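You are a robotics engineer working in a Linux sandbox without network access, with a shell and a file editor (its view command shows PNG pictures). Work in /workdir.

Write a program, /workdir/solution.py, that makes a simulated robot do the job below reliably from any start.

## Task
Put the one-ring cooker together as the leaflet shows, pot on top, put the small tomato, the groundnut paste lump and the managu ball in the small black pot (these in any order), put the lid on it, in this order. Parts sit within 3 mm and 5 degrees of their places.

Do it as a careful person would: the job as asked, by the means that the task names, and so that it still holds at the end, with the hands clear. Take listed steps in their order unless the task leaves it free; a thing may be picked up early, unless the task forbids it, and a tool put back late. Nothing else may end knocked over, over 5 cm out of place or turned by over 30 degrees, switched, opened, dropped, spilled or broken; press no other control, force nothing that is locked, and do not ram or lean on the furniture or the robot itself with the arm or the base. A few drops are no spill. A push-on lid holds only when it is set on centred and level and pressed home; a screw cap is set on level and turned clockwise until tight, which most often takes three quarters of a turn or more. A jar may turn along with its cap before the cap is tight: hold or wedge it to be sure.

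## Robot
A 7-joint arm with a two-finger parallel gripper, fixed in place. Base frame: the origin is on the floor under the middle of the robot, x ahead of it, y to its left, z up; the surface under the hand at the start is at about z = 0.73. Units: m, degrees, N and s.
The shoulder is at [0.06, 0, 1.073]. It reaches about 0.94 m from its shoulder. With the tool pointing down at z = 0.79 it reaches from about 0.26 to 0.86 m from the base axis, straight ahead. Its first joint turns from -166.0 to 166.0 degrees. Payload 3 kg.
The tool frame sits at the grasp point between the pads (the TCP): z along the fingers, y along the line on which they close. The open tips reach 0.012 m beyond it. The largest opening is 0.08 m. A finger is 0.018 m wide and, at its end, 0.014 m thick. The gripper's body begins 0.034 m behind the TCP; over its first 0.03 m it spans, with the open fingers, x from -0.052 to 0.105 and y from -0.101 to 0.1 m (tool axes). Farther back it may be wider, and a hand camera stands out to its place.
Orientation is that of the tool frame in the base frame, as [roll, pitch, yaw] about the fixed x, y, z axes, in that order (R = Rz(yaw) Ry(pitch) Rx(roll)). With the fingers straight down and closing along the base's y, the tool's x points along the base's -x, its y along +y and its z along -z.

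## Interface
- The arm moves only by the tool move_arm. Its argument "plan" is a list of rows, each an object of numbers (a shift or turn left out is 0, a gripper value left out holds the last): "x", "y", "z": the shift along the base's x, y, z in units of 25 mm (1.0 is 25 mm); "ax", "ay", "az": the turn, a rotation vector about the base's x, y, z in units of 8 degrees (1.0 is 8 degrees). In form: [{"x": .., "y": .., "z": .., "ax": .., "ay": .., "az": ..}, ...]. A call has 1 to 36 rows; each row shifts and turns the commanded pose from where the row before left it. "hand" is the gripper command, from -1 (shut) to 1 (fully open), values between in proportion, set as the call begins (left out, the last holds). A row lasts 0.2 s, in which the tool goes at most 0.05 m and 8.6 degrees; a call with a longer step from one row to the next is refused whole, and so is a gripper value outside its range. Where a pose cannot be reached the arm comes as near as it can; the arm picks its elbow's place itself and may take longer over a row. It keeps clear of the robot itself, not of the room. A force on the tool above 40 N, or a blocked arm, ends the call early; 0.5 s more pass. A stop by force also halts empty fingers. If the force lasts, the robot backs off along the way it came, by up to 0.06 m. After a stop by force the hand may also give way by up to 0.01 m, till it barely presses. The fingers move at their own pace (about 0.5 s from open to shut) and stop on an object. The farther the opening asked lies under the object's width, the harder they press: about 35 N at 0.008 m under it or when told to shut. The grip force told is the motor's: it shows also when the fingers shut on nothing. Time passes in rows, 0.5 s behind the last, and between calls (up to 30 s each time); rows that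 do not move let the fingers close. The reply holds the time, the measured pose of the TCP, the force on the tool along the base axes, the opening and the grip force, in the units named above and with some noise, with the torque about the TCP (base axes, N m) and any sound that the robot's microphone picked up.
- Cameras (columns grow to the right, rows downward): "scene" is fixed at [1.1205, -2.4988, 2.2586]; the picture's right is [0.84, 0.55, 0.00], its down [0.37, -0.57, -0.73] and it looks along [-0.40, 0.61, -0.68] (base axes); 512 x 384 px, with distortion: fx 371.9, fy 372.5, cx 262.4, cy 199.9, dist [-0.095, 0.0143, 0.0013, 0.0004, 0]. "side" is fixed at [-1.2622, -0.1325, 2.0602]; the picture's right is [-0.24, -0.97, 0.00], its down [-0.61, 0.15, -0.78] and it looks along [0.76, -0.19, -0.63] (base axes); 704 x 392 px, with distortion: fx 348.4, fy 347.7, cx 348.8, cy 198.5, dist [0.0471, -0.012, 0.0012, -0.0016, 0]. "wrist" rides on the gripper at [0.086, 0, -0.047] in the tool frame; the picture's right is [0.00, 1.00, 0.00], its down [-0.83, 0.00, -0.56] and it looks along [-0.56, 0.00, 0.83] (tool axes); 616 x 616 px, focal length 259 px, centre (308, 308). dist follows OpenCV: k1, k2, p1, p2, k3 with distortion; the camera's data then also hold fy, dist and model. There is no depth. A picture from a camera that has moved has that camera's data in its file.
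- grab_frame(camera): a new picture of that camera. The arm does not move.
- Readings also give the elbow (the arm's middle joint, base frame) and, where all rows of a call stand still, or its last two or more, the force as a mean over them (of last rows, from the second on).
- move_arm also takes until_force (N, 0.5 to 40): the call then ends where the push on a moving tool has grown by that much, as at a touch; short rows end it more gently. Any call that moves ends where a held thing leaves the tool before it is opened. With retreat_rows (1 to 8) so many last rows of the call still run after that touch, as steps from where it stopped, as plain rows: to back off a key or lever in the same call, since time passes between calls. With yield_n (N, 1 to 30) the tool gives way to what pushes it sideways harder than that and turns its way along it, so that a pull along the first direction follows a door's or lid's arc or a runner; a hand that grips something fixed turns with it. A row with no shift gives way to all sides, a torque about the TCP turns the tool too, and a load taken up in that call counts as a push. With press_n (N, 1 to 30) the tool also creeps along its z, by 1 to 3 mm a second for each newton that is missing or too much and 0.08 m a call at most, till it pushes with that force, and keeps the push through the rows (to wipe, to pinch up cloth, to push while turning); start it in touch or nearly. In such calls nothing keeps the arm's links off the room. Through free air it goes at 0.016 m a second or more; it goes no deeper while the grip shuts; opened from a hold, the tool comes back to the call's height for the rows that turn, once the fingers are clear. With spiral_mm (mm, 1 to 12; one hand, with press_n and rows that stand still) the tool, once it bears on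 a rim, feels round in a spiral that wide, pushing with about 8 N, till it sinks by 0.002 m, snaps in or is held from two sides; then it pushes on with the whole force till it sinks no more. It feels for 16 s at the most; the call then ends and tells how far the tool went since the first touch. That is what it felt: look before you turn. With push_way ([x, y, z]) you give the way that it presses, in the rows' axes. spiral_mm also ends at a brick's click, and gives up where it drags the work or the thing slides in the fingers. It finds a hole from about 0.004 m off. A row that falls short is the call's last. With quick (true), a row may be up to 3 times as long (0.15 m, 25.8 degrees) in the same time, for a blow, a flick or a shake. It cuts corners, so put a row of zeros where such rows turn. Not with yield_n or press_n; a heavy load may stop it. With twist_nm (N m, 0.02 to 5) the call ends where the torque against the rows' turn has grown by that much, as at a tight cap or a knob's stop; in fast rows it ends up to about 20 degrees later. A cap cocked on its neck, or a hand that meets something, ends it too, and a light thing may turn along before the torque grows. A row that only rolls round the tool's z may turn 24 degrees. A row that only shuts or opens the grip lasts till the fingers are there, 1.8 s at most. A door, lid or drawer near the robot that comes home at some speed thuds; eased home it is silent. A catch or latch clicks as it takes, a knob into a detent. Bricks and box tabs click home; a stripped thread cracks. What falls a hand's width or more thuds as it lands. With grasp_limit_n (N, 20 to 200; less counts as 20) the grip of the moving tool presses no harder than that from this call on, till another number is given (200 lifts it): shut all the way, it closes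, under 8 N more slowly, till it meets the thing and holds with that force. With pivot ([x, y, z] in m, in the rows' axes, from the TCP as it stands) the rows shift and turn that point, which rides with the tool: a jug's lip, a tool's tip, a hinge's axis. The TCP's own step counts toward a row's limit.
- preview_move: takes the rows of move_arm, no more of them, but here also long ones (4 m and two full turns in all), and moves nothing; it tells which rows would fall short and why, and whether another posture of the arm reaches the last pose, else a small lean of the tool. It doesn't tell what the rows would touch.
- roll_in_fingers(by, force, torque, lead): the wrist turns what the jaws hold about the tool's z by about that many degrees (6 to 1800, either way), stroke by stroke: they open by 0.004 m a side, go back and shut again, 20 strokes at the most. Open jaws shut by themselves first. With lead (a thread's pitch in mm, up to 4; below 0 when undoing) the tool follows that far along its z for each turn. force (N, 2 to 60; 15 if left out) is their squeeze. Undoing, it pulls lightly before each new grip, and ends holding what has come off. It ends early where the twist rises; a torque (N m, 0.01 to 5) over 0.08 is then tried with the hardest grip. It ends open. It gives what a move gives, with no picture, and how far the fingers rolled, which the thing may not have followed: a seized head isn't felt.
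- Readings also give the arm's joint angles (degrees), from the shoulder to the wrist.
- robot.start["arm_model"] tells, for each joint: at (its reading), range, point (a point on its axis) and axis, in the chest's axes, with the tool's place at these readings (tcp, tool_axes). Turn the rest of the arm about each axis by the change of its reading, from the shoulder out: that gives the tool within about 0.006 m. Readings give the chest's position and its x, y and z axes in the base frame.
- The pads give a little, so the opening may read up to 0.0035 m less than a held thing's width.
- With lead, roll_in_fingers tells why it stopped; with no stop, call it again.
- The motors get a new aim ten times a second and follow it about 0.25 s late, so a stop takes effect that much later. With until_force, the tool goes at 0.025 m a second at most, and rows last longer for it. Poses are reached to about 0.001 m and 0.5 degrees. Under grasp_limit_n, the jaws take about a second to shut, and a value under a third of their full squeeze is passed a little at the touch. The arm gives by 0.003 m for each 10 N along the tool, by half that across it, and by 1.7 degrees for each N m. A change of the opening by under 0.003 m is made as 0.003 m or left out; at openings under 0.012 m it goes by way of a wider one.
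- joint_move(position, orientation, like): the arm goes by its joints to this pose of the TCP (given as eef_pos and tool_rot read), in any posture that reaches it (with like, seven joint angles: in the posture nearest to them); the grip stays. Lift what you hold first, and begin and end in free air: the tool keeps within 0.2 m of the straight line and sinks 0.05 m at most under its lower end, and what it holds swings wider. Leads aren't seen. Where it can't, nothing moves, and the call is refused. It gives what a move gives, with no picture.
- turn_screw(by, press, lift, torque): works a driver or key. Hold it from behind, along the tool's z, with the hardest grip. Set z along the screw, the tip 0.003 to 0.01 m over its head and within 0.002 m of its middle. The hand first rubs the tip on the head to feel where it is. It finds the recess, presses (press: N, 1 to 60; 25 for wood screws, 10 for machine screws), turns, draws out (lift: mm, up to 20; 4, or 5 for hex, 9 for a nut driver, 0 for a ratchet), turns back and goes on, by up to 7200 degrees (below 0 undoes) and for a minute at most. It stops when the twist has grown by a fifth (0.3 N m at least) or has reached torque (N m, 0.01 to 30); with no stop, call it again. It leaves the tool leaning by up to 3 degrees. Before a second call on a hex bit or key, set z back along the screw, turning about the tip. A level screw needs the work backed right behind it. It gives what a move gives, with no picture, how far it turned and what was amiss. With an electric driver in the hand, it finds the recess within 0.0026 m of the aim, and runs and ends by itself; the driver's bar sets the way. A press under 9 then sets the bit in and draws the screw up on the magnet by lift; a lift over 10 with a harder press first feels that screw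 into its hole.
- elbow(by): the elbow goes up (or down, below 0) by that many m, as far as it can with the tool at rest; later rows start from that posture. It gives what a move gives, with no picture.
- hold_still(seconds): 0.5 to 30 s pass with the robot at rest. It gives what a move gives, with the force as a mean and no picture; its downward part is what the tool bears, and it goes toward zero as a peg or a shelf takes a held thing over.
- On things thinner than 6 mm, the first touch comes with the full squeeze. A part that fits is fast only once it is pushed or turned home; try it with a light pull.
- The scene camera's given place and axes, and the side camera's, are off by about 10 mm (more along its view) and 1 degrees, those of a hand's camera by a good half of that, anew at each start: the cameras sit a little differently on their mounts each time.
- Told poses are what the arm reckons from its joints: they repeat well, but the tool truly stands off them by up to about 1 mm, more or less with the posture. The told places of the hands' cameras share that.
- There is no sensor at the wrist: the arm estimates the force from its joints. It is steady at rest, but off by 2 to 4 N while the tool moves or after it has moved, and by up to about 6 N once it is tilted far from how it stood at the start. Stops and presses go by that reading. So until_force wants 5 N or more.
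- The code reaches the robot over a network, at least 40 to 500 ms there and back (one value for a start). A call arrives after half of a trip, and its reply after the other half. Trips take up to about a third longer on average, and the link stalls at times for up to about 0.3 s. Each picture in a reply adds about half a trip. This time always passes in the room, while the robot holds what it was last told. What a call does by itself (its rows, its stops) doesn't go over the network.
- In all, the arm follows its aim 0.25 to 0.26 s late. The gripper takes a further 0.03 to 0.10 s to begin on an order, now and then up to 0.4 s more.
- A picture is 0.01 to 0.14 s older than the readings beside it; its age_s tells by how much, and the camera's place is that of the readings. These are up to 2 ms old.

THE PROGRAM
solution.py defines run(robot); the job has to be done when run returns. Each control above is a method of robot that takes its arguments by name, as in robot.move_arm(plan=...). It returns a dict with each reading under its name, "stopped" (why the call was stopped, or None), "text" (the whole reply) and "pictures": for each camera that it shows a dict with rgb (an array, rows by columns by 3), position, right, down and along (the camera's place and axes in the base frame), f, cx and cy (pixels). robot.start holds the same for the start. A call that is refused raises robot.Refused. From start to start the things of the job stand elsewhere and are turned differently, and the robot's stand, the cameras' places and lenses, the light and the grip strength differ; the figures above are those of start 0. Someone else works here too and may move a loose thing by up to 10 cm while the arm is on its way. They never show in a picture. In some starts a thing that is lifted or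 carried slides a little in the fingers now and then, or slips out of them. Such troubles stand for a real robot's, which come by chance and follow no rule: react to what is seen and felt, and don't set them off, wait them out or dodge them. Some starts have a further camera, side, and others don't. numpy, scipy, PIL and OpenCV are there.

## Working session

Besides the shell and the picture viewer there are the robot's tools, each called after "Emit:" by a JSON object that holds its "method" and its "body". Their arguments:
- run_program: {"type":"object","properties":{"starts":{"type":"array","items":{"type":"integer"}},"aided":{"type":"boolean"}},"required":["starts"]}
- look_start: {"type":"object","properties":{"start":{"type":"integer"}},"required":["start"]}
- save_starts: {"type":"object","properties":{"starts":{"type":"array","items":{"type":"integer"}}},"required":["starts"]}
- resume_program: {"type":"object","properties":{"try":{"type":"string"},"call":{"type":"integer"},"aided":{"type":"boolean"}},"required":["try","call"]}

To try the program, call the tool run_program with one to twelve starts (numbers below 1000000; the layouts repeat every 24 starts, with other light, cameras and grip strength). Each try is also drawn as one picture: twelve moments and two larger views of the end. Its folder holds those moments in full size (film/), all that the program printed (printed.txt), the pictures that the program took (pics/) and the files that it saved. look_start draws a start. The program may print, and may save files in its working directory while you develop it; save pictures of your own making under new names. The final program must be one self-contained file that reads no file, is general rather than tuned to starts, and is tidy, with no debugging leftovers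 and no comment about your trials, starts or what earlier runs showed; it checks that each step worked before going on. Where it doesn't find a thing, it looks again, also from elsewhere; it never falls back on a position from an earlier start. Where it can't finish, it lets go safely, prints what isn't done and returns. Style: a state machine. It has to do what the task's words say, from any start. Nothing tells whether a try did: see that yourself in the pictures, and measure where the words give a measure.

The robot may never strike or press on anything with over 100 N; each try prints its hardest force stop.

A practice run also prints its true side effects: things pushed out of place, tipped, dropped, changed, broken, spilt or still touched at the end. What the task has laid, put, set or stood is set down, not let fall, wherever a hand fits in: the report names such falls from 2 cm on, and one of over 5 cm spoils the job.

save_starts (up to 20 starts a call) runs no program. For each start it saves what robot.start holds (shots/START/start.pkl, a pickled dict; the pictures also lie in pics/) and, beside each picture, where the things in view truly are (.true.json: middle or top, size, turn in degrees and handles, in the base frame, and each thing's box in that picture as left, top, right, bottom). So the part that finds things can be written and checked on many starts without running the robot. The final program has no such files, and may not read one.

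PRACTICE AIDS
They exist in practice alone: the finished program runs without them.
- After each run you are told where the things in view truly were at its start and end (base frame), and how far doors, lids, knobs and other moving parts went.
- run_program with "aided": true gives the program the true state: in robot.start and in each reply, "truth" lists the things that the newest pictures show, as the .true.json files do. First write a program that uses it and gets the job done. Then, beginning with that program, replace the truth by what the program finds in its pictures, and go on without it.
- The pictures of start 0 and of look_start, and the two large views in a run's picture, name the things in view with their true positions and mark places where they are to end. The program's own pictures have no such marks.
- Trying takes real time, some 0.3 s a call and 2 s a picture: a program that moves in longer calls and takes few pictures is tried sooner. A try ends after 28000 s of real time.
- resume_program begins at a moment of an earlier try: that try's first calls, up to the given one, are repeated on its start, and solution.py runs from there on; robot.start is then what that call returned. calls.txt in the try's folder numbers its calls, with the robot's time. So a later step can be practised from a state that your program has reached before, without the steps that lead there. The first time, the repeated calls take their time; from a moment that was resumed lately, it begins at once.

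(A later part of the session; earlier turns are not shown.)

```bash
cd /workdir; cat src/d_plan.py; cat src/b_models.py
```

```text
# ------------------------------------------------------------------ room for the hand

class Clutter:
    """Whatever else stands on the table: the space that no picture has shown to be empty."""

    def __init__(self, centre):
        self.sheet = Sheet(centre, 0.7, 0.007)
        self.levels = TABLE + np.arange(0, 0.32, 0.012)
        self.filled = np.ones((self.sheet.size, self.sheet.size, len(self.levels)), bool)
        self.seen = np.zeros(self.filled.shape[:2], bool)

    def carve(self, view, poses):
        """Empties what lies in front of the bare table or above a known thing in this picture."""
        floor = np.where(view.paints['table'] + view.paints['leaf'] > 0.4, 0, np.inf).astype(np.float32)
        for kind, pose in sorted(poses.items(), key=lambda item: item[1].p[2] + item[0].height):
            for corners in (pose(solid) for solid in kind.solids):
                pixels = view.project(corners)
                if pixels.min() > -1e4:
                    hull, top = cv2.convexHull(np.int32(pixels)), corners[:, 2].max()
                    cv2.fillConvexPoly(floor, hull, top)
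                    cv2.polylines(floor, [hull], True, top, 7)
        floor = cv2.dilate(np.where(view.clear > 0, floor, np.inf).astype(np.float32), np.ones((7, 7)))
        i, j, k = np.nonzero(self.filled)
        u, v = np.rint(view.project(np.c_[self.sheet.xy[i, j], self.levels[k]])).astype(int).T
        shown = (u >= 0) & (u < floor.shape[1]) & (v >= 0) & (v < floor.shape[0])
        i, j, k, u, v = (a[shown] for a in (i, j, k, u, v))
        self.filled[i, j, k] = self.levels[k] < floor[v, u]
        self.seen |= sample(view.clear, self.sheet.pixels(view, TABLE)) > 0.99

    def forget(self, poses):
        """Takes the known things, and the blind corners beside them, out of the clutter."""
        for kind, pose in poses.items():
            patch = np.zeros(self.filled.shape[:2], np.uint8)
            cv2.fillConvexPoly(patch, cv2.convexHull(self.sheet.index(pose(kind.points))[:, ::-1].astype(np.int32)), 1)
            near = cv2.distanceTransform(1 - patch, cv2.DIST_L2, 3) * self.sheet.cell < (0.05 if kind in FOODS else 0.025)
            self.filled &= ~(near[..., None] & (self.levels < pose.p[2] + kind.height + 0.04))

    def lean_leaflet(self, cooker):
        """Empties the space over the leaflet, which leans back behind the cooker."""
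        x, y = ((self.sheet.xy - cooker.p[:2]) @ cooker.R[:2, :2]).transpose(2, 0, 1)
        foot = x[self.filled[..., 0] & (x > 0.11) & (abs(y) < 0.18)].min(initial=0.2)
        face = TABLE + 0.02 + LEAFLET_SLOPE * (x - foot)
        self.filled &= ~(((x >= foot) & (abs(y) < 0.28))[..., None] & (self.levels > face[..., None]))

    def heights(self):
        """The top of the clutter that stands on the table, for each cell."""
        table = np.zeros(self.seen.shape, np.uint8)
        bare = cv2.erode(np.uint8(~self.filled[..., 0]), np.ones((3, 3)))
        _, patches, stats, _ = cv2.connectedComponentsWithStats(bare)
        largest = patches == 1 + stats[1:, cv2.CC_STAT_AREA].argmax()
        cv2.fillConvexPoly(table, cv2.convexHull(cv2.findNonZero(np.uint8(largest))), 1)
        inside = cv2.erode(table & self.seen, np.ones((13, 13)))
        stack = np.cumprod(self.filled, axis=2).sum(2) * inside
        return np.where(stack > 0, self.levels[stack.astype(int) - 1] + 0.006, 0)


def lattice(xs, ys, z, pitch=0.01):
    return np.array(list(product(*(np.linspace(a, b, int((b - a) / pitch) + 2) for a, b in (xs, ys)), [z])))


HAND_BODY = np.vstack([lattice((-0.022, 0.022), (-0.101, 0.101), -0.034),
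                       lattice((0.022, 0.105), (-0.045, 0.045), -0.034),
                       *[lattice((x, x), (-0.101, 0.101), z) for x, z in ((0.034, -0.045), (-0.034, -0.045))],
                       *[lattice((x, x), (-0.101, 0.101), z) for x in (-0.034, 0.034) for z in (-0.075, -0.1)],
                       lattice((-0.052, -0.052), (-0.06, 0.06), -0.055), lattice((0.11, 0.11), (-0.045, 0.045), -0.08),
                       lathe((0.055, -0.11), (0.06, -0.14), (0.06, -0.17), count=16)])
ARM_BALL = lathe((0.018, -0.059), (0.044, -0.044), (0.062, 0), count=10)
FULL_STRETCH = 0.714


def finger_points(opening):
    one = np.vstack([lattice((-0.009, 0.009), (opening / 2, opening / 2 + thick), z, 0.005)
                     for thick, z in ((0.013, 0.012), (0.016, -0.005), (0.022, -0.02), (0.028, -0.034))])
    return np.vstack([one, one * [1, -1, 1]])


def flange_of(tool):
    return tool.p - 0.207 * tool.R[:, 2]


def wrist_of(tool, forearm):
    """The point in which the wrist's axes cross, for a direction of the forearm."""
    return flange_of(tool) - 0.088 * across(forearm, tool.R[:, 2])


def stretch(tool):
    """How near to the shoulder the wrist can be."""
    return np.linalg.norm(wrist_of(tool, flange_of(tool) - SHOULDER) - SHOULDER)


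def posture(tool, lean):
    """The wrist and the forearm's direction, with the elbow leaning by an angle to the right of the top."""
    forearm = flange_of(tool) - SHOULDER
    for _ in range(3):
        wrist = wrist_of(tool, forearm)
        span = np.linalg.norm(wrist - SHOULDER)
        line = (wrist - SHOULDER) / span
        bend = np.arccos(min(1, (span ** 2 + 0.393 ** 2 - 0.327 ** 2) / (2 * span * 0.393))) + 0.212
        forearm = np.cos(bend) * line - np.sin(bend) * turn(lean * line) @ across(UP, line)
    return wrist, forearm


def swivel(tool, elbow):
    """The angle by which the elbow leans to the right of the top of its circle."""
    lean = 0
    for _ in range(3):
        line = posture(tool, lean)[0] - SHOULDER
        top, out = across(UP, line), across(elbow - SHOULDER, line)
        lean = np.degrees(np.arctan2(np.cross(top, out) @ line / np.linalg.norm(line), top @ out))
    return lean


def spin_and_lean(tool):
    """The tool's spin, counted within the last joint's range, and its lean in its own axes."""
    swing = Rotation.align_vectors([tool.R[:, 2]], [-UP])[0].as_matrix()
    middle = azimuth(tool.p) + 45
    spin = middle + wrap(Pose(tool.p, swing.T @ tool.R @ FINGERS_DOWN).yaw - middle)
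    return spin, Rotation.from_matrix(hand_pose(tool.p, spin).R.T @ tool.R).as_rotvec(degrees=True)


def course(tool):
    """A pose as azimuth, radius, height, spin, pitch and roll: what changes evenly on a move."""
    spin, (roll, pitch, _) = spin_and_lean(tool)
    return np.array([azimuth(tool.p), gap(tool.p, SHOULDER), tool.p[2], spin, pitch, roll])


def between(start, end, shares):
    """Poses on the way from one to another, on an arc round the shoulder and drawn in where out of reach."""
    a, b, path = course(start), course(end), []
    for share in shares:
        heading, radius, z, *angles = a + share * (b - a)
        excess = stretch(hand_pose(polar(heading, radius, z), *angles)) - FULL_STRETCH - 0.003
        path.append(hand_pose(polar(heading, radius - 1.1 * max(0, excess), z), *angles))
    return path


def arm_points(tool, leans=(0,)):
    """Points on the underside of the hand's body, the wrist and the forearm, which bulges to the left."""
    middles = [flange_of(tool)]
    for lean in leans:
        wrist, forearm = posture(tool, lean)
        left = np.cross(across(forearm, tool.R[:, 2]), tool.R[:, 2])
        middles += [wrist + aside * left - back * forearm
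                    for aside, back in ((0, 0), (0.045, 0), (0.09, 0), (0.06, 0.1), (0.02, 0.2))]
    return np.vstack([tool(HAND_BODY), *(middle + ARM_BALL for middle in middles)])


class Terrain:
    """The height of everything on the table, swollen by a few margins."""
    MARGINS = (0.003, 0.006, 0.012, 0.021)

    def __init__(self, clutter, poses):
        self.sheet = Sheet(clutter.sheet.xy.mean((0, 1)), 0.7, 0.003)
        height = np.float32(clutter.heights()[tuple(clutter.sheet.index(self.sheet.xy).transpose(2, 0, 1))])
        for kind, pose in poses.items():
            for corners in (pose(solid) for solid in kind.solids):
                layer = np.zeros_like(height)
                cv2.fillConvexPoly(layer, cv2.convexHull(self.sheet.index(corners)[:, ::-1].astype(np.int32)),
                                   corners[:, 2].max())
                if kind is POT:
                    layer[np.linalg.norm(self.sheet.xy - pose.p[:2], axis=2) < POT_MOUTH] = pose.p[2] + POT_FLOOR
                if kind in FOODS:
                    out = np.linalg.norm(self.sheet.xy - pose.p[:2], axis=2) / kind.radius
                    layer -= kind.height / 2 * (1 - np.sqrt(1 - np.minimum(out, 1) ** 2))
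                np.maximum(height, layer, out=height)
        sizes = [2 * round(margin / self.sheet.cell) + 1 for margin in self.MARGINS]
        self.swollen = np.array([cv2.dilate(height, cv2.getStructuringElement(cv2.MORPH_ELLIPSE, (size, size))) + margin
                                 for size, margin in zip(sizes, self.MARGINS)])

    def shortfall(self, points):
        """How far the points would have to rise to keep each margin."""
        i, j = self.sheet.index(points).T
        return (self.swollen[:, i, j] - points[:, 2]).max(1)

    def cost(self, tool, opening):
        """How awkward a pose of the hand is; infinite where it is out of reach or touches something."""
        reach = max(stretch(tool), stretch(tool.raised(0.08)))
        twist = abs(wrap(Pose(tool.p, tool.R @ FINGERS_DOWN).yaw - azimuth(tool.p) - 45))
        if reach > FULL_STRETCH or twist > 158:
            return np.inf
        body, tips = self.shortfall(arm_points(tool)) > 0, self.shortfall(tool(finger_points(opening))) > 0
        if body[0] or tips[0] or tool(HAND_BODY)[:, 2].min() < TABLE + 0.012:
            return np.inf
        return body @ (0, 3, 1.5, 0.7) + tips @ (0, 2, 1, 0.4) + max(0, reach - 0.695) * 60 + max(0, twist - 125) * 0.05


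# ------------------------------------------------------------------ ways to hold the things

@dataclass
class Grasp:
    """The hand's pose in a thing's frame.

    Once lifted, the thing sags by an angle about the tool's x; with `drag` it is only drawn that way over the table.
    """
    hand: Pose
    opening: float
    cost: float
    sag: float = 0
    drag: np.ndarray = None

    @property
    def grip(self):
        pivot = Pose(np.array([0, 0, -0.022]))
        return pivot @ Pose(np.zeros(3), turn([self.sag, 0, 0])) @ pivot.inverse() @ self.hand.inverse()


def pinches(contact, lowest, opening, spins, pitches, rolls=(0,)):
    """Grasps with the pads' lower middle on a point of the thing and their tips above `lowest`."""
    for spin, pitch, roll in product(spins, pitches, rolls):
        hand = hand_pose(contact, spin, pitch, roll) @ Pose(np.array([0, 0, -0.005]))
        hand = hand.raised(max(0, lowest - hand(finger_points(opening))[:, 2].min()))
        yield Grasp(hand, opening, 0.025 * abs(pitch) + 0.5 * abs(roll))


def ways_to_hold():
    spins, pitches = range(0, 360, 10), (-15, -8, 0, 8, 15, 22, 29, 36, 43)
    ways = {CROWN: [*pinches((0, 0, 0.0125), 0.007, 0.074, spins, pitches, (-3, 0, 3))],
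            CAP: [*pinches((0, 0, 0.0105), 0.005, 0.072, spins, pitches, (-3, 0, 3))],
            LID: [*pinches((0, 0, 0.030), 0.0225, 0.052, spins, pitches)], SUPPORT: [], POT: []}
    for kind in FOODS:
        ways[kind] = [*pinches((0, 0, kind.height / 2 + 0.002), 0.004, 2 * kind.radius + 0.013, spins, pitches[:7])]
    for side in range(0, 360, 90):
        ways[SUPPORT] += pinches(0.046 * unit(side) + 0.036 * UP, 0, 0.026, (side, side + 180), pitches[1:7])
    for side, camera in product([*range(40, 141, 10), *range(220, 321, 10)], (90, -90)):
        hand = hand_pose(POT_RIM * unit(side) + (POT_HEIGHT - 0.018) * UP, side + camera)
        ways[POT].append(Grasp(hand, 0.03, 0.015 * abs(wrap(side - camera / 90 * 50, 180)), 5.1 * np.sign(camera)))
    return ways


def presses(kind):
    """Poses of the shut hand, in a round thing's frame, with the fingertips on the middle of its top."""
    tips = Pose(np.array([0, 0, -0.012]))
    for spin, pitch, roll in product(range(0, 360, 15), range(-15, 46, 10), (-14, -7, 0, 7, 14)):
        hand = hand_pose((0, 0, 0), spin, pitch, roll) @ tips
        top = kind.height - (0.007 if kind is CROWN else 0)
        yield Grasp(hand.raised(top - hand(finger_points(0))[:, 2].min()), 0, 0.02 * abs(pitch) + 0.1 * abs(roll))


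@dataclass
class Seat:
    """Where a part belongs: centred on its parents, so high above the first one's foot and so turned against it."""
    parents: tuple
    height: float
    yaw: float = 0
    period: float = 0


SEATS = {CROWN: Seat((COOKER,), 0.062, 0, 15), CAP: Seat((CROWN,), 0.014), SUPPORT: Seat((COOKER,), DECK, 0, 90),
         POT: Seat((COOKER, SUPPORT), 0.104, 90, 180), LID: Seat((POT,), 0.072)}
HELD_WIDTH = {CROWN: 0.057, CAP: 0.0545, SUPPORT: 0.0055, POT: 0.005, LID: 0.031}
FOOD_HOLD = {TOMATO: (0.048, 1.3), MANAGU: (0.053, 1.3), PASTE: (0.048, 0.85)}  # widest opening, squeeze


def seat(kind, poses, yaw):
    """The pose in which a part belongs that is nearest to the given yaw."""
    place = SEATS[kind]
    base, middle = poses[place.parents[0]], np.mean([poses[parent].p for parent in place.parents], axis=0)
    if place.period:
        yaw += wrap(base.yaw + place.yaw - yaw, place.period)
    return level([*middle[:2], base.p[2] + place.height], yaw)


def release_opening(kind):
    return 2 * kind.radius + 0.005 if kind in FOODS else HELD_WIDTH[kind] + 0.015


def landings(kind, hand, poses, terrain):
    """Poses of the hand in which the thing it holds is at its place: [(cost, pose)]."""
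    opening = release_opening(kind)
    if kind not in FOODS:
        tools = [seat(kind, poses, yaw) @ hand for yaw in range(0, 360, SEATS[kind].period or 15)]
        return [(terrain.cost(tool, opening), tool) for tool in tools]
    pot, found = poses[POT], []
    others = [poses[other].p for other in FOODS if other is not kind and other in poses and in_pot(poses[other], pot)]
    for radius, side, lift in product((0.02, 0.031, 0.035), range(0, 360, 10), (0, 0.014)):
        point = pot.p + radius * unit(side) + (POT_HEIGHT - 0.0305 + lift) * UP
        gaps = np.array([gap(point, other) for other in others])
        crowding = 1000 * np.maximum(0, 0.053 - gaps).sum() + 400 * abs(gaps - 0.056).sum() + 400 * (0.035 - radius)
        for spin in range(side, side + 360, 180 if radius > 0.03 else 90):
            tool = hand_pose(point, spin)
            found.append((crowding + 800 * lift + terrain.cost(tool, opening), tool))
    return found


def looking_at(point, distance, spin, pitch=0.0):
    """The pose of the hand that shows a point in the middle of the picture."""
    aim = hand_pose(point, spin, pitch)
    return aim @ Pose(-CAMERA - distance * np.array([-0.562, 0, 0.827]))


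# ------------------------------------------------------------------ what the things look like

# Colours beside the table's, as log(G/R), log(B/G), log(G): mean and spread.
PAINTS = {
    'table': ((-0.01, 0.01, 0.0), (0.04, 0.04, 0.35)),
    'steel': ((-0.17, 0.22, 0.1), (0.035, 0.045, 0.3)),
    'black': ((-0.12, 0.25, -1.15), (0.08, 0.13, 0.4)),
    'brown': ((-0.54, -0.13, -0.5), (0.08, 0.11, 0.3)),
    'white': ((-0.20, 0.11, 0.3), (0.035, 0.04, 0.3)),
    'red': ((-1.05, -0.23, -0.7), (0.22, 0.15, 0.3)),
    'leaf': ((-0.04, -0.12, -0.6), (0.06, 0.09, 0.25)),
    'tan': ((-0.38, -0.07, 0.08), (0.04, 0.05, 0.25)),
}

# Weights of R, G and B under which the inside of an outline is brighter than its outside.
BLUER, DULLER, DARKER, REDDER = (0, 0, 1), (0, 0, -1), (-1, -1, 0), (1, -1, 0)


def band(inner, outer):
    return lambda x, y: (np.hypot(x, y) >= inner) & (np.hypot(x, y) <= outer)


def frame(inner, outer):
    return lambda x, y: np.abs(np.maximum(abs(x), abs(y)) - (inner + outer) / 2) <= (outer - inner) / 2


def bars(start, end, half_width, both=False):
    def along_x(x, y):
        return (abs(x) >= start) & (abs(x) <= end) & (abs(y) <= half_width)
    return lambda x, y: along_x(x, y) | (both & along_x(y, x))


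@dataclass
class Edge:
    """A convex point cloud whose outline, moved out by `swell`, shows in a picture up to the height `below`."""
    cloud: np.ndarray
    contrast: tuple
    swell: float = 0.0
    below: float = 1.0


def holds(cloud, other):
    middle = (other.min(0) + other.max(0)) / 2
    return bool(np.all((middle > cloud.min(0) - 0.002) & (middle < cloud.max(0) + 0.002)))


class Kind:
    """A thing's model, with its origin in the middle of its foot.

    solids: convex point clouds that make up its body.
    edges: the outlines by which it is measured; it strays from them by about `roughness`.
    marks: (paint, height, region) as seen from above; 'ground' is whatever it rests on.
    period: the turn after which it looks the same; 0 for a round thing.
    """

    def __init__(self, name, solids, edges, marks, period=0, roughness=0.0003):
        self.name, self.solids, self.edges, self.marks = name, solids, edges, marks
        self.period, self.roughness = period, roughness
        self.points = np.vstack(solids)
        self.height = self.points[:, 2].max()
        self.radius = np.hypot(*self.points[:, :2].T).max()
        self.faces = [np.unique(ConvexHull(s).equations.round(6), axis=0) for s in solids]
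        self.apart = [[not (holds(s, e.cloud) or holds(e.cloud, s)) for s in solids] for e in edges]


def food(name, paint, contrast, width, height, roughness):
    marks = [(paint, 0.7 * height, band(0, 0.018)), ('ground', 0.5 * height, band(0.033, 0.042))]
    return Kind(name, [ball(width, height)], [Edge(ball(width, height), contrast)], marks, roughness=roughness)


BOARD, DECK, RING_TOP = 0.008, 0.058, 0.070
POT_RIM, POT_MOUTH, POT_HEIGHT, POT_FLOOR = 0.0773, 0.075, 0.078, 0.004
POT_HANDLE = ([(0.083, -0.0219, 0.066), (0.095, -0.0213, 0.0664)], [(0.103, -0.011, 0.0669), (0.103, 0.011, 0.0669)],
              [(0.095, 0.0213, 0.0664), (0.083, 0.0219, 0.066)])
LEAFLET_SLOPE = 2.2
LID_KNOB = lathe((0.0155, 0.031), (0.0155, 0.039))

COOKER = Kind(
    'cooker',
    solids=[box((-0.105, 0.105), (-0.105, 0.105), (0, DECK)),
            *around(4, box((0.083, 0.097), (-0.097, 0.097), (DECK, 0.064))),
            box((-0.135, -0.105), (-0.02, 0.02), (0.008, 0.048)),
            lathe((0.029, DECK), (0.029, RING_TOP), count=16),
            box((0.036, 0.044), (-0.004, 0.004), (DECK, 0.079))],
    edges=[Edge(np.vstack([box((-0.105, 0.105), (-0.105, 0.105), (0.008, DECK), rounding=0.009),
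                           *around(4, box((0.09, 0.097), (-0.085, 0.085), (0.06, 0.0635)))]), REDDER),
           Edge(ring(0.0292, RING_TOP), BLUER)],
    marks=[('brown', DECK, frame(0.088, 0.102)), ('ground', 0.03, frame(0.125, 0.145))], period=90)
CROWN = Kind(
    'burner crown',
    solids=[lathe((0.02, 0), (0.029, 0.008), (0.029, 0.021), count=16)],
    edges=[Edge(ring(0.0283, 0.021), BLUER), Edge(ring(0.0185, 0.021), DULLER)],
    marks=[('steel', 0.021, band(0, 0.027)), ('ground', 0.015, band(0.034, 0.044))], roughness=0.0009)
CAP = Kind(
    'burner cap',
    solids=[lathe((0.017, 0), (0.028, 0.006), (0.028, 0.015), count=16)],
    edges=[Edge(lathe((0.0278, 0.007), (0.0278, 0.0133)), DARKER)],
    marks=[('black', 0.014, band(0, 0.025)), ('ground', 0.01, band(0.033, 0.043))])
SUPPORT = Kind(
    'pan support',
    solids=around(4, box((0.079, 0.085), (-0.085, 0.085), (0, 0.006)),
                  box((0.034, 0.085), (-0.003, 0.003), (0.034, 0.046)),
                  box((0.079, 0.085), (-0.003, 0.003), (0.006, 0.034))),
    edges=[Edge(bar, DARKER) for bar in around(4, box((0.0785, 0.0848), (-0.085, 0.085), (0.0003, 0.006), 0.001),
                                               box((0.035, 0.0845), (-0.0025, 0.0025), (0.0345, 0.0455), 0.001))],
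    marks=[('black', 0.004, frame(0.079, 0.085)), ('black', 0.042, bars(0.038, 0.08, 0.003, both=True)),
           ('ground', 0.004, frame(0.05, 0.07))], period=90)
POT = Kind(
    'pot',
    solids=[lathe((0.075, 0), (0.079, POT_HEIGHT), count=24),
            *around(2, box((0.078, 0.107), (-0.026, 0.026), (0.06, 0.072)))],
    edges=[Edge(ring(0.0755, 0.0776, 96), DULLER),
           Edge(lathe((0.0716, 0.0005), (0.0746, 0.008), (0.08, POT_HEIGHT)), DARKER, below=0.066),
           *[Edge(wire, DARKER, swell=0.0042) for wire in around(2, *POT_HANDLE)]],
    marks=[('black', POT_HEIGHT, band(0, 0.072)), ('ground', POT_HEIGHT, band(0.085, 0.097)),
           ('black', 0.068, bars(0.099, 0.107, 0.02))], period=180)
LID = Kind(
    'lid',
    solids=[lathe((0.072, 0), (0.081, 0.007), (0.081, 0.01), (0.016, 0.022), count=24), LID_KNOB[::3]],
    edges=[Edge(ring(0.0812, 0.0088), BLUER), Edge(LID_KNOB, DARKER)],
    marks=[('steel', 0.012, band(0.045, 0.076)), ('black', 0.039, band(0, 0.012)),
           ('ground', 0.009, band(0.086, 0.098))])
TOMATO = food('tomato', 'red', REDDER, 0.049, 0.038, 0.001)
PASTE = food('groundnut paste', 'tan', (1, 0, -1), 0.048, 0.034, 0.0012)
MANAGU = food('managu ball', 'leaf', (0, 0.6, -1), 0.052, 0.040, 0.0016)
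FOODS = (MANAGU, TOMATO, PASTE)
JOB = (CROWN, CAP, SUPPORT, POT, *FOODS, LID)
```

```bash
cd /workdir; cat dev/harness.py dev/build.py dev/lg.sh; tail -80 runs/022_start75/solution.py; ls runs | tail -30
```

```text
# ================================================================== development harness
import sys, pickle, time, traceback
_NAMES={'one-ring cooker':COOKER,'burner crown':CROWN,'little burner cap':CAP,'square pan support':SUPPORT,'small black pot':POT,'steel pot lid':LID,'small tomato':TOMATO,'groundnut paste lump':PASTE,'managu ball':MANAGU}
class _Spy:
    def __init__(s,robot):
        s.r=robot; s.start=robot.start; s.Refused=robot.Refused; s.n=0; s.rec=[]; s.truth={}; s.keep(robot.start,'start',{})
    def keep(s,r,name,kw):
        d={k:v for k,v in r.items() if k not in('pictures','arm_model')}
        d['pictures']={c:{k:v for k,v in p.items() if k!='rgb'} for c,p in (r.get('pictures') or {}).items()}
        s.rec.append((name,d))
        s.fresh=set()
        for t in (r.get('truth') or []) if d['pictures'] else []:
            if t['name'] in _NAMES and 'centre' in t: s.truth[_NAMES[t['name']]]=t; s.fresh.add(_NAMES[t['name']])
    def __getattr__(s,name):
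        def call(**kw):
            r=getattr(s.r,name)(**kw); s.n+=1; s.keep(r,name,kw)
            if name=='grab_frame': print(f'  #{s.n} PIC')
            else:
                t=Pose(np.array(r['eef_pos']),Rotation.from_euler('xyz',r['tool_rot'],degrees=True).as_matrix()); c=course(t)
                print(f"  #{s.n} {r['time_s']}s n{len(kw.get('plan',[]))}",{k:round(v,3) for k,v in kw.items() if k!='plan' and np.isscalar(v)} or '',r['eef_pos'],f"s{c[3]-c[0]:.0f} p{c[4]:.1f} r{c[5]:.1f} w{r['opening']} g{r['finger_force']} F{r['force']}",('STOP '+r['stopped'][:70]) if r['stopped'] else '', ' '.join('STOP '+l for l in r['text'].split('\n') if 'leant' in l or 'sound' in l or 'thud' in l), f"el{swivel(t,np.array(r['elbow'])):.0f}" if name=='elbow' or abs(swivel(t,np.array(r['elbow'])))>25 else '', r.get('sound') or r.get('sounds') or '')
            return r
        return call
def _p(p): return f"{np.round(p.p,4).tolist()} y{p.yaw:.1f} t{p.tilt:.1f}"
def _err(job,k):
    t=job.arm.robot.truth.get(k)
    if t is None or k not in job.poses or k not in job.arm.robot.fresh: return ''
    p=job.poses[k]; c=p([-0.002 if k is COOKER else 0,0,k.height/2 if k is not COOKER else 0.039])
    return f"err{np.round((c-t['centre'])*1000,1).tolist()} dy{wrap(p.yaw-t['yaw'],k.period or 15):.1f} tt{t['tilt']}"
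def _ag(v,k,j): return '%.2f/%d'%agreement(v,k,j.poses)+' c%.2f'%paint_share(v,k,j.poses[k])
def _wrap(name,after):
    f=getattr(Job,name)
    def g(self,*a,**kw):
        t=time.process_time(); r=f(self,*a,**kw); after(self,a,r,time.process_time()-t); return r
    setattr(Job,name,g)
def _state(name):
    def after(j,a,r,t):
        print(f"== {name} {j.kind.name if j.kind else ''} -> {r.name} cpu{t:.1f}")
        if name=='survey':
            pickle.dump((j.lens.mount.p,j.lens.mount.R,j.lens.table,j.arm.bias,{k.name:(p.p,p.R) for k,p in j.poses.items()},np.packbits(j.clutter.filled),j.clutter.seen,j.workplace()),open('survey.pkl','wb'))
            print('bias',np.round(j.arm.bias*1000,2),np.round((j.arm.mount.p-CAMERA)*1000,2))
            print('mount',np.round(j.lens.mount.p*1000,2),np.round(Rotation.from_matrix(j.lens.mount.R).as_rotvec(degrees=True),2))
            j.arm.robot.fresh=set(j.arm.robot.truth)
            for k,p in j.poses.items(): print('   ',k.name,_p(p),_err(j,k))
    _wrap(name,after)
for _s in State:
    if _s is not State.END: _state(_s.name.lower())
_wrap('track',lambda j,a,r,t:print('   track',a[1].name,r,_p(j.poses[a[1]]),_ag(a[0],a[1],j),_err(j,a[1])))
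_wrap('locate',lambda j,a,r,t:print('   locate',a[1].name,r,*((_p(j.poses[a[1]]),_ag(a[0],a[1],j),_err(j,a[1])) if r else ())))
_wrap('measure',lambda j,a,r,t:[print('   measure',k.name,_p(j.poses[k]),_ag(a[0],k,j),_err(j,k)) for k in a[1]])
_wrap('still_held',lambda j,a,r,t:print('   held',r,_p(j.poses[j.kind]),'slid',np.round((j.grip.p-j.way.grip.p)*1000,1),_ag([a[0]],j.kind,j),_err(j,j.kind)))
_wrap('seated',lambda j,a,r,t:print('   seated',a[0].name,r,np.round((j.poses[a[0]].p-seat(a[0],j.poses,0).p)*1000,1),_p(j.poses[a[0]])))
_wrap('plan',lambda j,a,r,t:print('   plan',r and (np.round(course(j.poses[j.kind]@r.hand),3).tolist(),round(float(j.terrain(j.kind).cost(j.poses[j.kind]@r.hand,r.opening)),2),r.drag),f'cpu{t:.1f}'))
def run(robot):
    out=sys.stdout; sys.stdout=open('log.txt','w',buffering=1); spy=_Spy(robot); job=Job(spy)
    try: job.run()
    except Exception: traceback.print_exc(file=sys.stdout); print('CRASH',file=out)
    pickle.dump(spy.rec,open('rec.pkl','wb')); sys.stdout=out
    print('done',len(job.done),'calls',spy.n,{f'{s.name}:{k.name if k else ""}':n for (s,k),n in job.visits.items() if n>1 and s in VISITS or s in(State.SEARCH,State.RECOVER,State.NUDGE)})
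import sys,glob
src=''.join(open(f).read() for f in sorted(glob.glob('/workdir/src/?_*.py')))
open('/workdir/dev/sol.py','w').write(src)
open('/workdir/solution.py','w').write(src+('' if 'final' in sys.argv else open('/workdir/dev/harness.py').read()))
#!/bin/bash
# lg.sh run:start from-pattern to-pattern [all]
d=$(printf "/workdir/runs/%03d_start%s" ${1%%:*} ${1##*:})
sed -n "/$2/,/$3/p" $d/log.txt | grep -v PIC | sed -e "s/STOP stopped in /STOP /; s/the force on the tool changed by as much as was.*/touch/; s/np.float64//; s/{'until_force': \(.\)}/uf\1/; s/{'hand': \([-0-9.]*\)}/h\1/" | if [ -n "$4" ]; then cat; else grep -v '^  #.*\]  $'; fi | cut -c1-165
import numpy as np
def run(robot):
    def h(w,n=1): return robot.move_arm(plan=[{}]*n,hand=float(w/40-1))
    def z(d,step): n=int(abs(d)/step); return robot.move_arm(plan=[{'z':d/n/25}]*n+[{},{}])
    def s(a): return f"{a['opening']*1000:.1f}/{a['finger_force']}{'!' if a['stopped'] else ''} z{a['eef_pos'][2]*1000:.1f} F{a['force'][2]}"
    w0=47.5 if robot.start["eef_pos"][0]>0.52 else 51
    for w in w0-np.array([-1,0,1,2,3,4,5,2,1]):
        h(60); z(20,5); a=h(w); o=[f"{w}: {a['opening']*1000:.1f}"]
        o.append(s(z(-12,3)))
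        o.append(s(z(-4,1))); o.append(s(z(-4,1)))
        o.append(s(robot.hold_still(seconds=1.5)))
        o.append('up '+s(z(8,2))); o.append(s(robot.hold_still(seconds=3)))
        z(-8,2)
        print(' | '.join(o))
    h(60)
010_start65
010_start66
010_start67
010_start71
011_start75
012_start75
013_start75
014_start75
015_start75
016_start75
017_start75
018_start100
018_start101
018_start102
018_start103
018_start104
018_start105
018_start106
018_start107
018_start96
018_start97
018_start98
018_start99
019_start75
020_start75
021_start75
022_start75
024_start101
024_start109
024_start98
```

```bash
cd /workdir; for d in runs/01[1-7]_start75 runs/019_start75 runs/02[0-2]_start75; do echo "=== $d"; ls $d | tr '\n' ' '; echo; head -c 1800 $d/printed.txt; done
```

```text
=== runs/011_start75
calls.txt film film.png log.txt pics printed.txt rec.pkl solution.py 
CRASH
done 0 calls 3 {}
=== runs/012_start75
calls.txt film film.png log.txt pics printed.txt rec.pkl solution.py 
done 1 calls 176 {'CARRY:burner cap': 10, 'RECOVER:burner cap': 9}
=== runs/013_start75
calls.txt film film.png log.txt pics printed.txt rec.pkl solution.py survey.pkl 
done 1 calls 85 {'CARRY:burner cap': 3, 'RECOVER:burner cap': 2}
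=== runs/014_start75
calls.txt film film.png log.txt pics printed.txt rec.pkl solution.py survey.pkl 
done 0 calls 118 {'APPROACH:burner crown': 2, 'SEARCH:burner crown': 1, 'CARRY:burner crown': 10, 'RECOVER:burner crown': 9}
=== runs/015_start75
calls.txt film film.png log.txt pics printed.txt rec.pkl solution.py survey.pkl 
done 2 calls 166 {'SEARCH:pan support': 7}
=== runs/016_start75
calls.txt film film.png log.txt pics printed.txt rec.pkl solution.py survey.pkl 
done 3 calls 235 {'APPROACH:pan support': 2, 'CARRY:pan support': 2, 'VERIFY:pan support': 2, 'APPROACH:pot': 2, 'CARRY:pot': 10, 'RECOVER:pot': 8}
=== runs/017_start75
calls.txt film film.png log.txt pics printed.txt rec.pkl solution.py survey.pkl 
done 8 calls 206 {}
=== runs/019_start75
calls.txt film film.png printed.txt solution.py 
49.00>49.3/0.1,49.3/0.2  48.75>48.4/0.0,48.4/0.1  48.50>48.4/0.1,48.4/0.1  48.25>48.4/0.0,48.4/0.0  48.00>48.4/0.0,48.4/0.1  47.75>47.5/0.3,47.5/0.3  47.50>47.7/0.4,47.7/0.3  47.25>46.1/3.5,46.1/3.3  47.00>47.3/0.6,47.3/0.9  46.75>47.0/1.5,47.0/1.6  46.50>43.7/17.4,46.6/0.5  46.25>46.3/1.7,46.3/1.4  46.00>45.2/3.2,45.2/3.0  45.75>45.9/0.8,46.1/1.3  45.50>45.5/1.4,45.5/1.4  45.25>44.6/4.1,44.6/4.1  45.00>45.4/1.9,45.4/2.0  44.75>45.2/2.2,45.2/2.7  44.50>45.2/2.0,45.2/2.1  48.50>48.1/0.0,48.1/0.0  48.25>48.1/0.0,48.1/0.0  48.00>48.1/0.2,48.1/0.0  47.75>48.1/0.2,48.1/0.2  47.50>47.2/0.0,47.2/0.1  47.25>47.2/0.2,47.2/0.0  47.00>47.2/0.1,47.2/0.1  46.75>47.2/0.0,47.2/0.0  46.50>46.3/1.1,46.3/0.0  46.25>46.4/0.3,46.4/0.3  46.00>46.4/0.7,46.4/0.1  45.75>45.7/1.0,45.7/0.9  45.50>44.6/3.3,44.6/3.2  45.25>45.4/0.5,45.5/0.7  45.00>45.2/1.0,45.2/1.5
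steps 53.00>54.2/0.2  52.50>54.2/0.1  52.00>51.1/0.1  51.50>51.1/0.1  51.00>51.1/0.0  50.50>51.1/0.2  50.00>51.1/0.1  49.50>51.1/0.0  49.00>48.1/0.0  48.50>48.1/0.0  48.00>48.1/0.1  47.50>48.1/0.0  47.00>48.1/0.1  46.50>48.1/0.1  46.00>45.5/0.7  45.50>45.5/0.8  45.00>45.2/0.9
=== runs/020_start75
calls.txt film film.png printed.txt solution.py 
48: 47.9 | 47.9/0.1 z769.6 F0.8 | 47.9/0.1 z765.6 F0.8 | 47.9/0.0 z761.5 F-0.7 | 47.9/0.1 z761.6 F-0.8 | up 47.9/0.1 z769.2 F-1.8 | 47.9/0.1 z769.2 F-1.7
47: 46.8 | 46.8/0.1 z769.0 F0.7 | 46.8/0.1 z765.9 F0.6 | 46.8/0.1 z761.9 F-0.5 | 46.8/0.0 z761.9 F-0.4 | up 46.8/0.1 z769.2 F-2.0 | 46.8/0.0 z769.2 F-1.8
46: 45.7 | 45.7/0.0 z769.6 F-0.3 | 46.1/0.8 z765.8 F0.9 | 45.9/0.9 z761.5 F-0.3 | 45.9/0.8 z761.5 F-0.5 | up 45.7/0.0 z769.5 F-1.3 | 45.7/0.0 z769.4 F-1.2
45: 44.8 | 45.0/0.4 z768.9 F-0.4 | 45.4/0.9 z765.9 F0.5 | 45.2/0.7 z761.2 F0.0 | 45.2/0.6 z761.2 F-0.4 | up 45.2/0.3 z768.9 F-2.2 | 45.2/0.4 z768.9 F-2.3
44: 44.1 | 44.5/0.0 z769.4 F-0.1 | 44.6/2.4 z766.7 F3.7 | 44.5/0.7 z761.5 F-0.6 | 44.5/0.6 z761.5 F-0.6 | up 44.5/0.2 z769.7 F-2.5 | 44.5/0.5 z769.7 F-2.4
43: 43.4 | 43.0/1.6 z769.4 F1.6 | 43.7/2.8 z767.3 F4.9 | 43.0/1.0 z761.6 F1.4 | 43.2/1.1 z761.6 F1.1 | up 43.0/1.2! z769.7 F-1.2 | 43.0/1.3 z769.5 F-1.4
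42: 42.1 | 42.3/0.2 z770.3 F0.0 | 42.1/1.8 z766.1 F1.5 | 42.1/2.0 z762.4 F2.5 | 42.3/2.0 z762.3 F2.1 | up 42.1/1.6 z769.4 F-1.9 | 42.1/1.2 z769.4 F-1.7
44: 44.3 | 44.3/0.2 z769.8 F0.3 | 43.9/0.5 z765.7 F-0.2 | 43.9/1.5 z761.7 F1.6 | 43.9/0.6 z761.6 F1.0 | up 43.9/1.0 z769.5 F-2.0 | 43.9/1.1 z769.4 F-2.1
45: 44.8 | 44.8/0.0 z769.6 F-0.5 | 45.2/0.5 z766.1 F0.6 | 45.2/0.4 z761.7 F1.3 | 45.2/0.6 z761.7 F1.0 | up 45.2/0.1 z769.5 F-1.1 | 45.2/0.6 z769.5 F-1.2
46: 46.1 | 46.1/0.0 z770.1 F-0.6 | 46.1/0.1 z765.8 F0.0 | 46.3/0.3 z762.2 F0.2 | 46.3/0.5 z762.2 F0.1 | up 46.1/0.0 z769.7 F-1.4 | 46.1/0.0 z769.7 F-1.5
=== runs/021_start75
calls.txt film film.png printed.txt solution.py 
48.5: 48.4 | 48.4/0.1 z772.1 F0.0 | 48.4/0.2 z767.9 F-1.0 | 48.4/0.1 z763.9 F-1.0 | 48.4/0.0 z764.0 F-1.1 | up 48.4/0.1 z771.7 F-1.3 | 48.4/0.0 z771.7 F-1.5
47.5: 47.3 | 47.3/0.1 z771.4 F-0.2 | 47.3/0.2 z767.8 F0.6 | 47.3/0.1 z763.9 F0.3 | 47.3/0.2 z764.0 F0.5 | up 47.3/0.1 z771.5 F-0.6 | 47.3/0.0 z771.5 F-0.7
46.5: 46.4 | 46.6/0.3 z771.4 F0.4 | 46.6/0.7 z767.7 F0.1 | 46.6/0.3 z763.3 F0.2 | 46.6/0.7 z763.3 F-0.1 | up 46.6/0.1 z771.9 F-1.6 | 46.6/0.6 z771.9 F-1.7
45.5: 45.7 | 45.5/1.4 z771.3 F0.1 | 45.7/1.8 z768.4 F2.3 | 45.7/2.2 z763.9 F2.6 | 45.9/2.1 z763.9 F2.2 | up 45.9/1.4 z771.3 F-1.3 | 45.9/1.9 z771.3 F-1.3
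44.5: 44.8 | 45.2/2.0 z771.0 F-0.5 | 45.2/2.0 z768.8 F2.1 | 45.4/3.0 z765.0 F4.0 | 45.4/2.2 z765.0 F4.2 | up 45.4/3.3 z771.3 F-1.4 | 45.4/3.0 z771.3 F-1.3
43.5: 43.4 | 44.1/2.1 z772.2 F3.0 | 44.5/2.6 z769.2 F2.7 | 44.3/5.2 z765.3 F5.0 | 44.3/5.1 z765.3 F5.0 | up 44.5/5.6 z771.2 F-1.6 | 44.5/5.6 z771.2 F-1.6
42.5: 42.5 | 43.6/2.5 z772.7 F4.5 | 43.7/4.0 z770.1 F4.9 | 43.6/5.9 z767.0 F8.3 | 43.6/5.8 z767.0 F8.1 | up 43.7/6.1 z771.6 F-1.7 | 43.7/6.3 z771.6 F-1.6
45.5: 45.7 | 45.7/0.1 z771.5 F-0.1 | 45.7/0.6 z767.2 F0.0 | 45.9/1.4 z763.7 F0.1 | 45.7/1.7 z763.7 F0.1 | up 45.9/1.3 z771.3 F-0.7 | 45.9/1.6 z771.3 F-0.7
46.5: 47.0 | 47.0/0.0 z771.4 F0.1 | 47.0/0.1 z767.6 F0.0 | 47.0/0.1 z763.6 F-0.1 | 47.0/0.1 z763.6 F0.1 | up 47.0/0.0 z771.4 F-1.7 | 47.0/0.0 z771.4 F-1.5
=== runs/022_start75
calls.txt film film.png printed.txt solution.py 
52: 52.2 | 52.2/0.1 z772.3 F-0.5 | 52.2/0.1 z768.0 F-0.7 | 52.2/0.0 z764.9 F-0.7 | 52.2/0.1 z764.9 F-0.6 | up 52.2/0.2 z772.4 F-0.9 | 52.2/0.0 z772.4 F-0.9
51: 51.1 | 51.1/0.0 z772.7 F-0.2 | 51.1/0.0 z768.7 F-0.6 | 49.9/4.1 z765.7 F2.1 | 49.9/2.8 z765.7 F2.3 | up 49.9/3.6 z772.4 F-1.2 | 49.9/2.8 z772.4 F-1.0
50: 49.9 | 49.9/0.0 z772.7 F-0.1 | 50.2/1.2 z769.0 F2.8 | 50.8/2.1 z767.1 F6.8 | 50.8/2.5 z767.1 F7.0 | up 50.6/1.5 z771.9 F-1.1 | 50.6/1.5 z771.9 F-1.0
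49: 48.6 | 48.8/0.1 z772.5 F-0.7 | 49.3/2.0 z769.9 F5.3 | 50.0/3.7 z768.1 F9.8 | 50.0/3.5 z768.0 F9.6 | up 49.7/2.6 z772.3 F-1.9 | 49.7/2.9 z772.2 F-2.0
48: 48.1 | 48.2/0.5 z772.8 F1.1 | 48.8/2.3 z770.4 F6.1 | 48.8/5.6 z768.4 F11.8 | 48.8/5.1 z768.4 F11.7 | up 49.0/4.0 z772.2 F-1.5 | 49.0/4.0 z772.2 F-1.3
47: 47.2 | 47.5/7.7 z771.9 F0.1 | 44.3/18.0 z771.5 F7.9 | 48.8/4.9 z764.8 F1.1 | 48.8/4.7 z764.8 F0.9 | up 48.8/4.8 z772.5 F-2.5 | 48.8/4.5 z772.5 F-2.4
46: 45.7 | 46.3/1.8 z773.7 F3.6 | 47.0/3.7 z771.6 F9.0 | 47.5/6.8 z769.1 F14.6 | 47.5/6.1 z769.1 F14.2 | up 47.2/5.7 z772.0 F-0.4 | 47.2/5.6 z772.0 F-0.6
49: 49.3 | 49.3/0.0 z772.8 F-0.5 | 49.5/0.5 z768.7 F0.7 | 49.7/3.5 z766.9 F6.1 | 49.7/2.8 z766.9 F6.0 | up 49.5/1.8 z772.2 F-1.9 | 49.5/2.5 z772.2 F-2.0
50: 49.7 | 49.7/0.0 z772.3 F-0.8 | 49.7/0.0 z768.5 F0.4 | 50.2/1.4 z764.9 F2.0 | 50.0/1.6 z764.7 F1.6 | up 50.0/1.1 z772.2 F-2.2 | 50.0/1.3 z772.2 F-2.3
```

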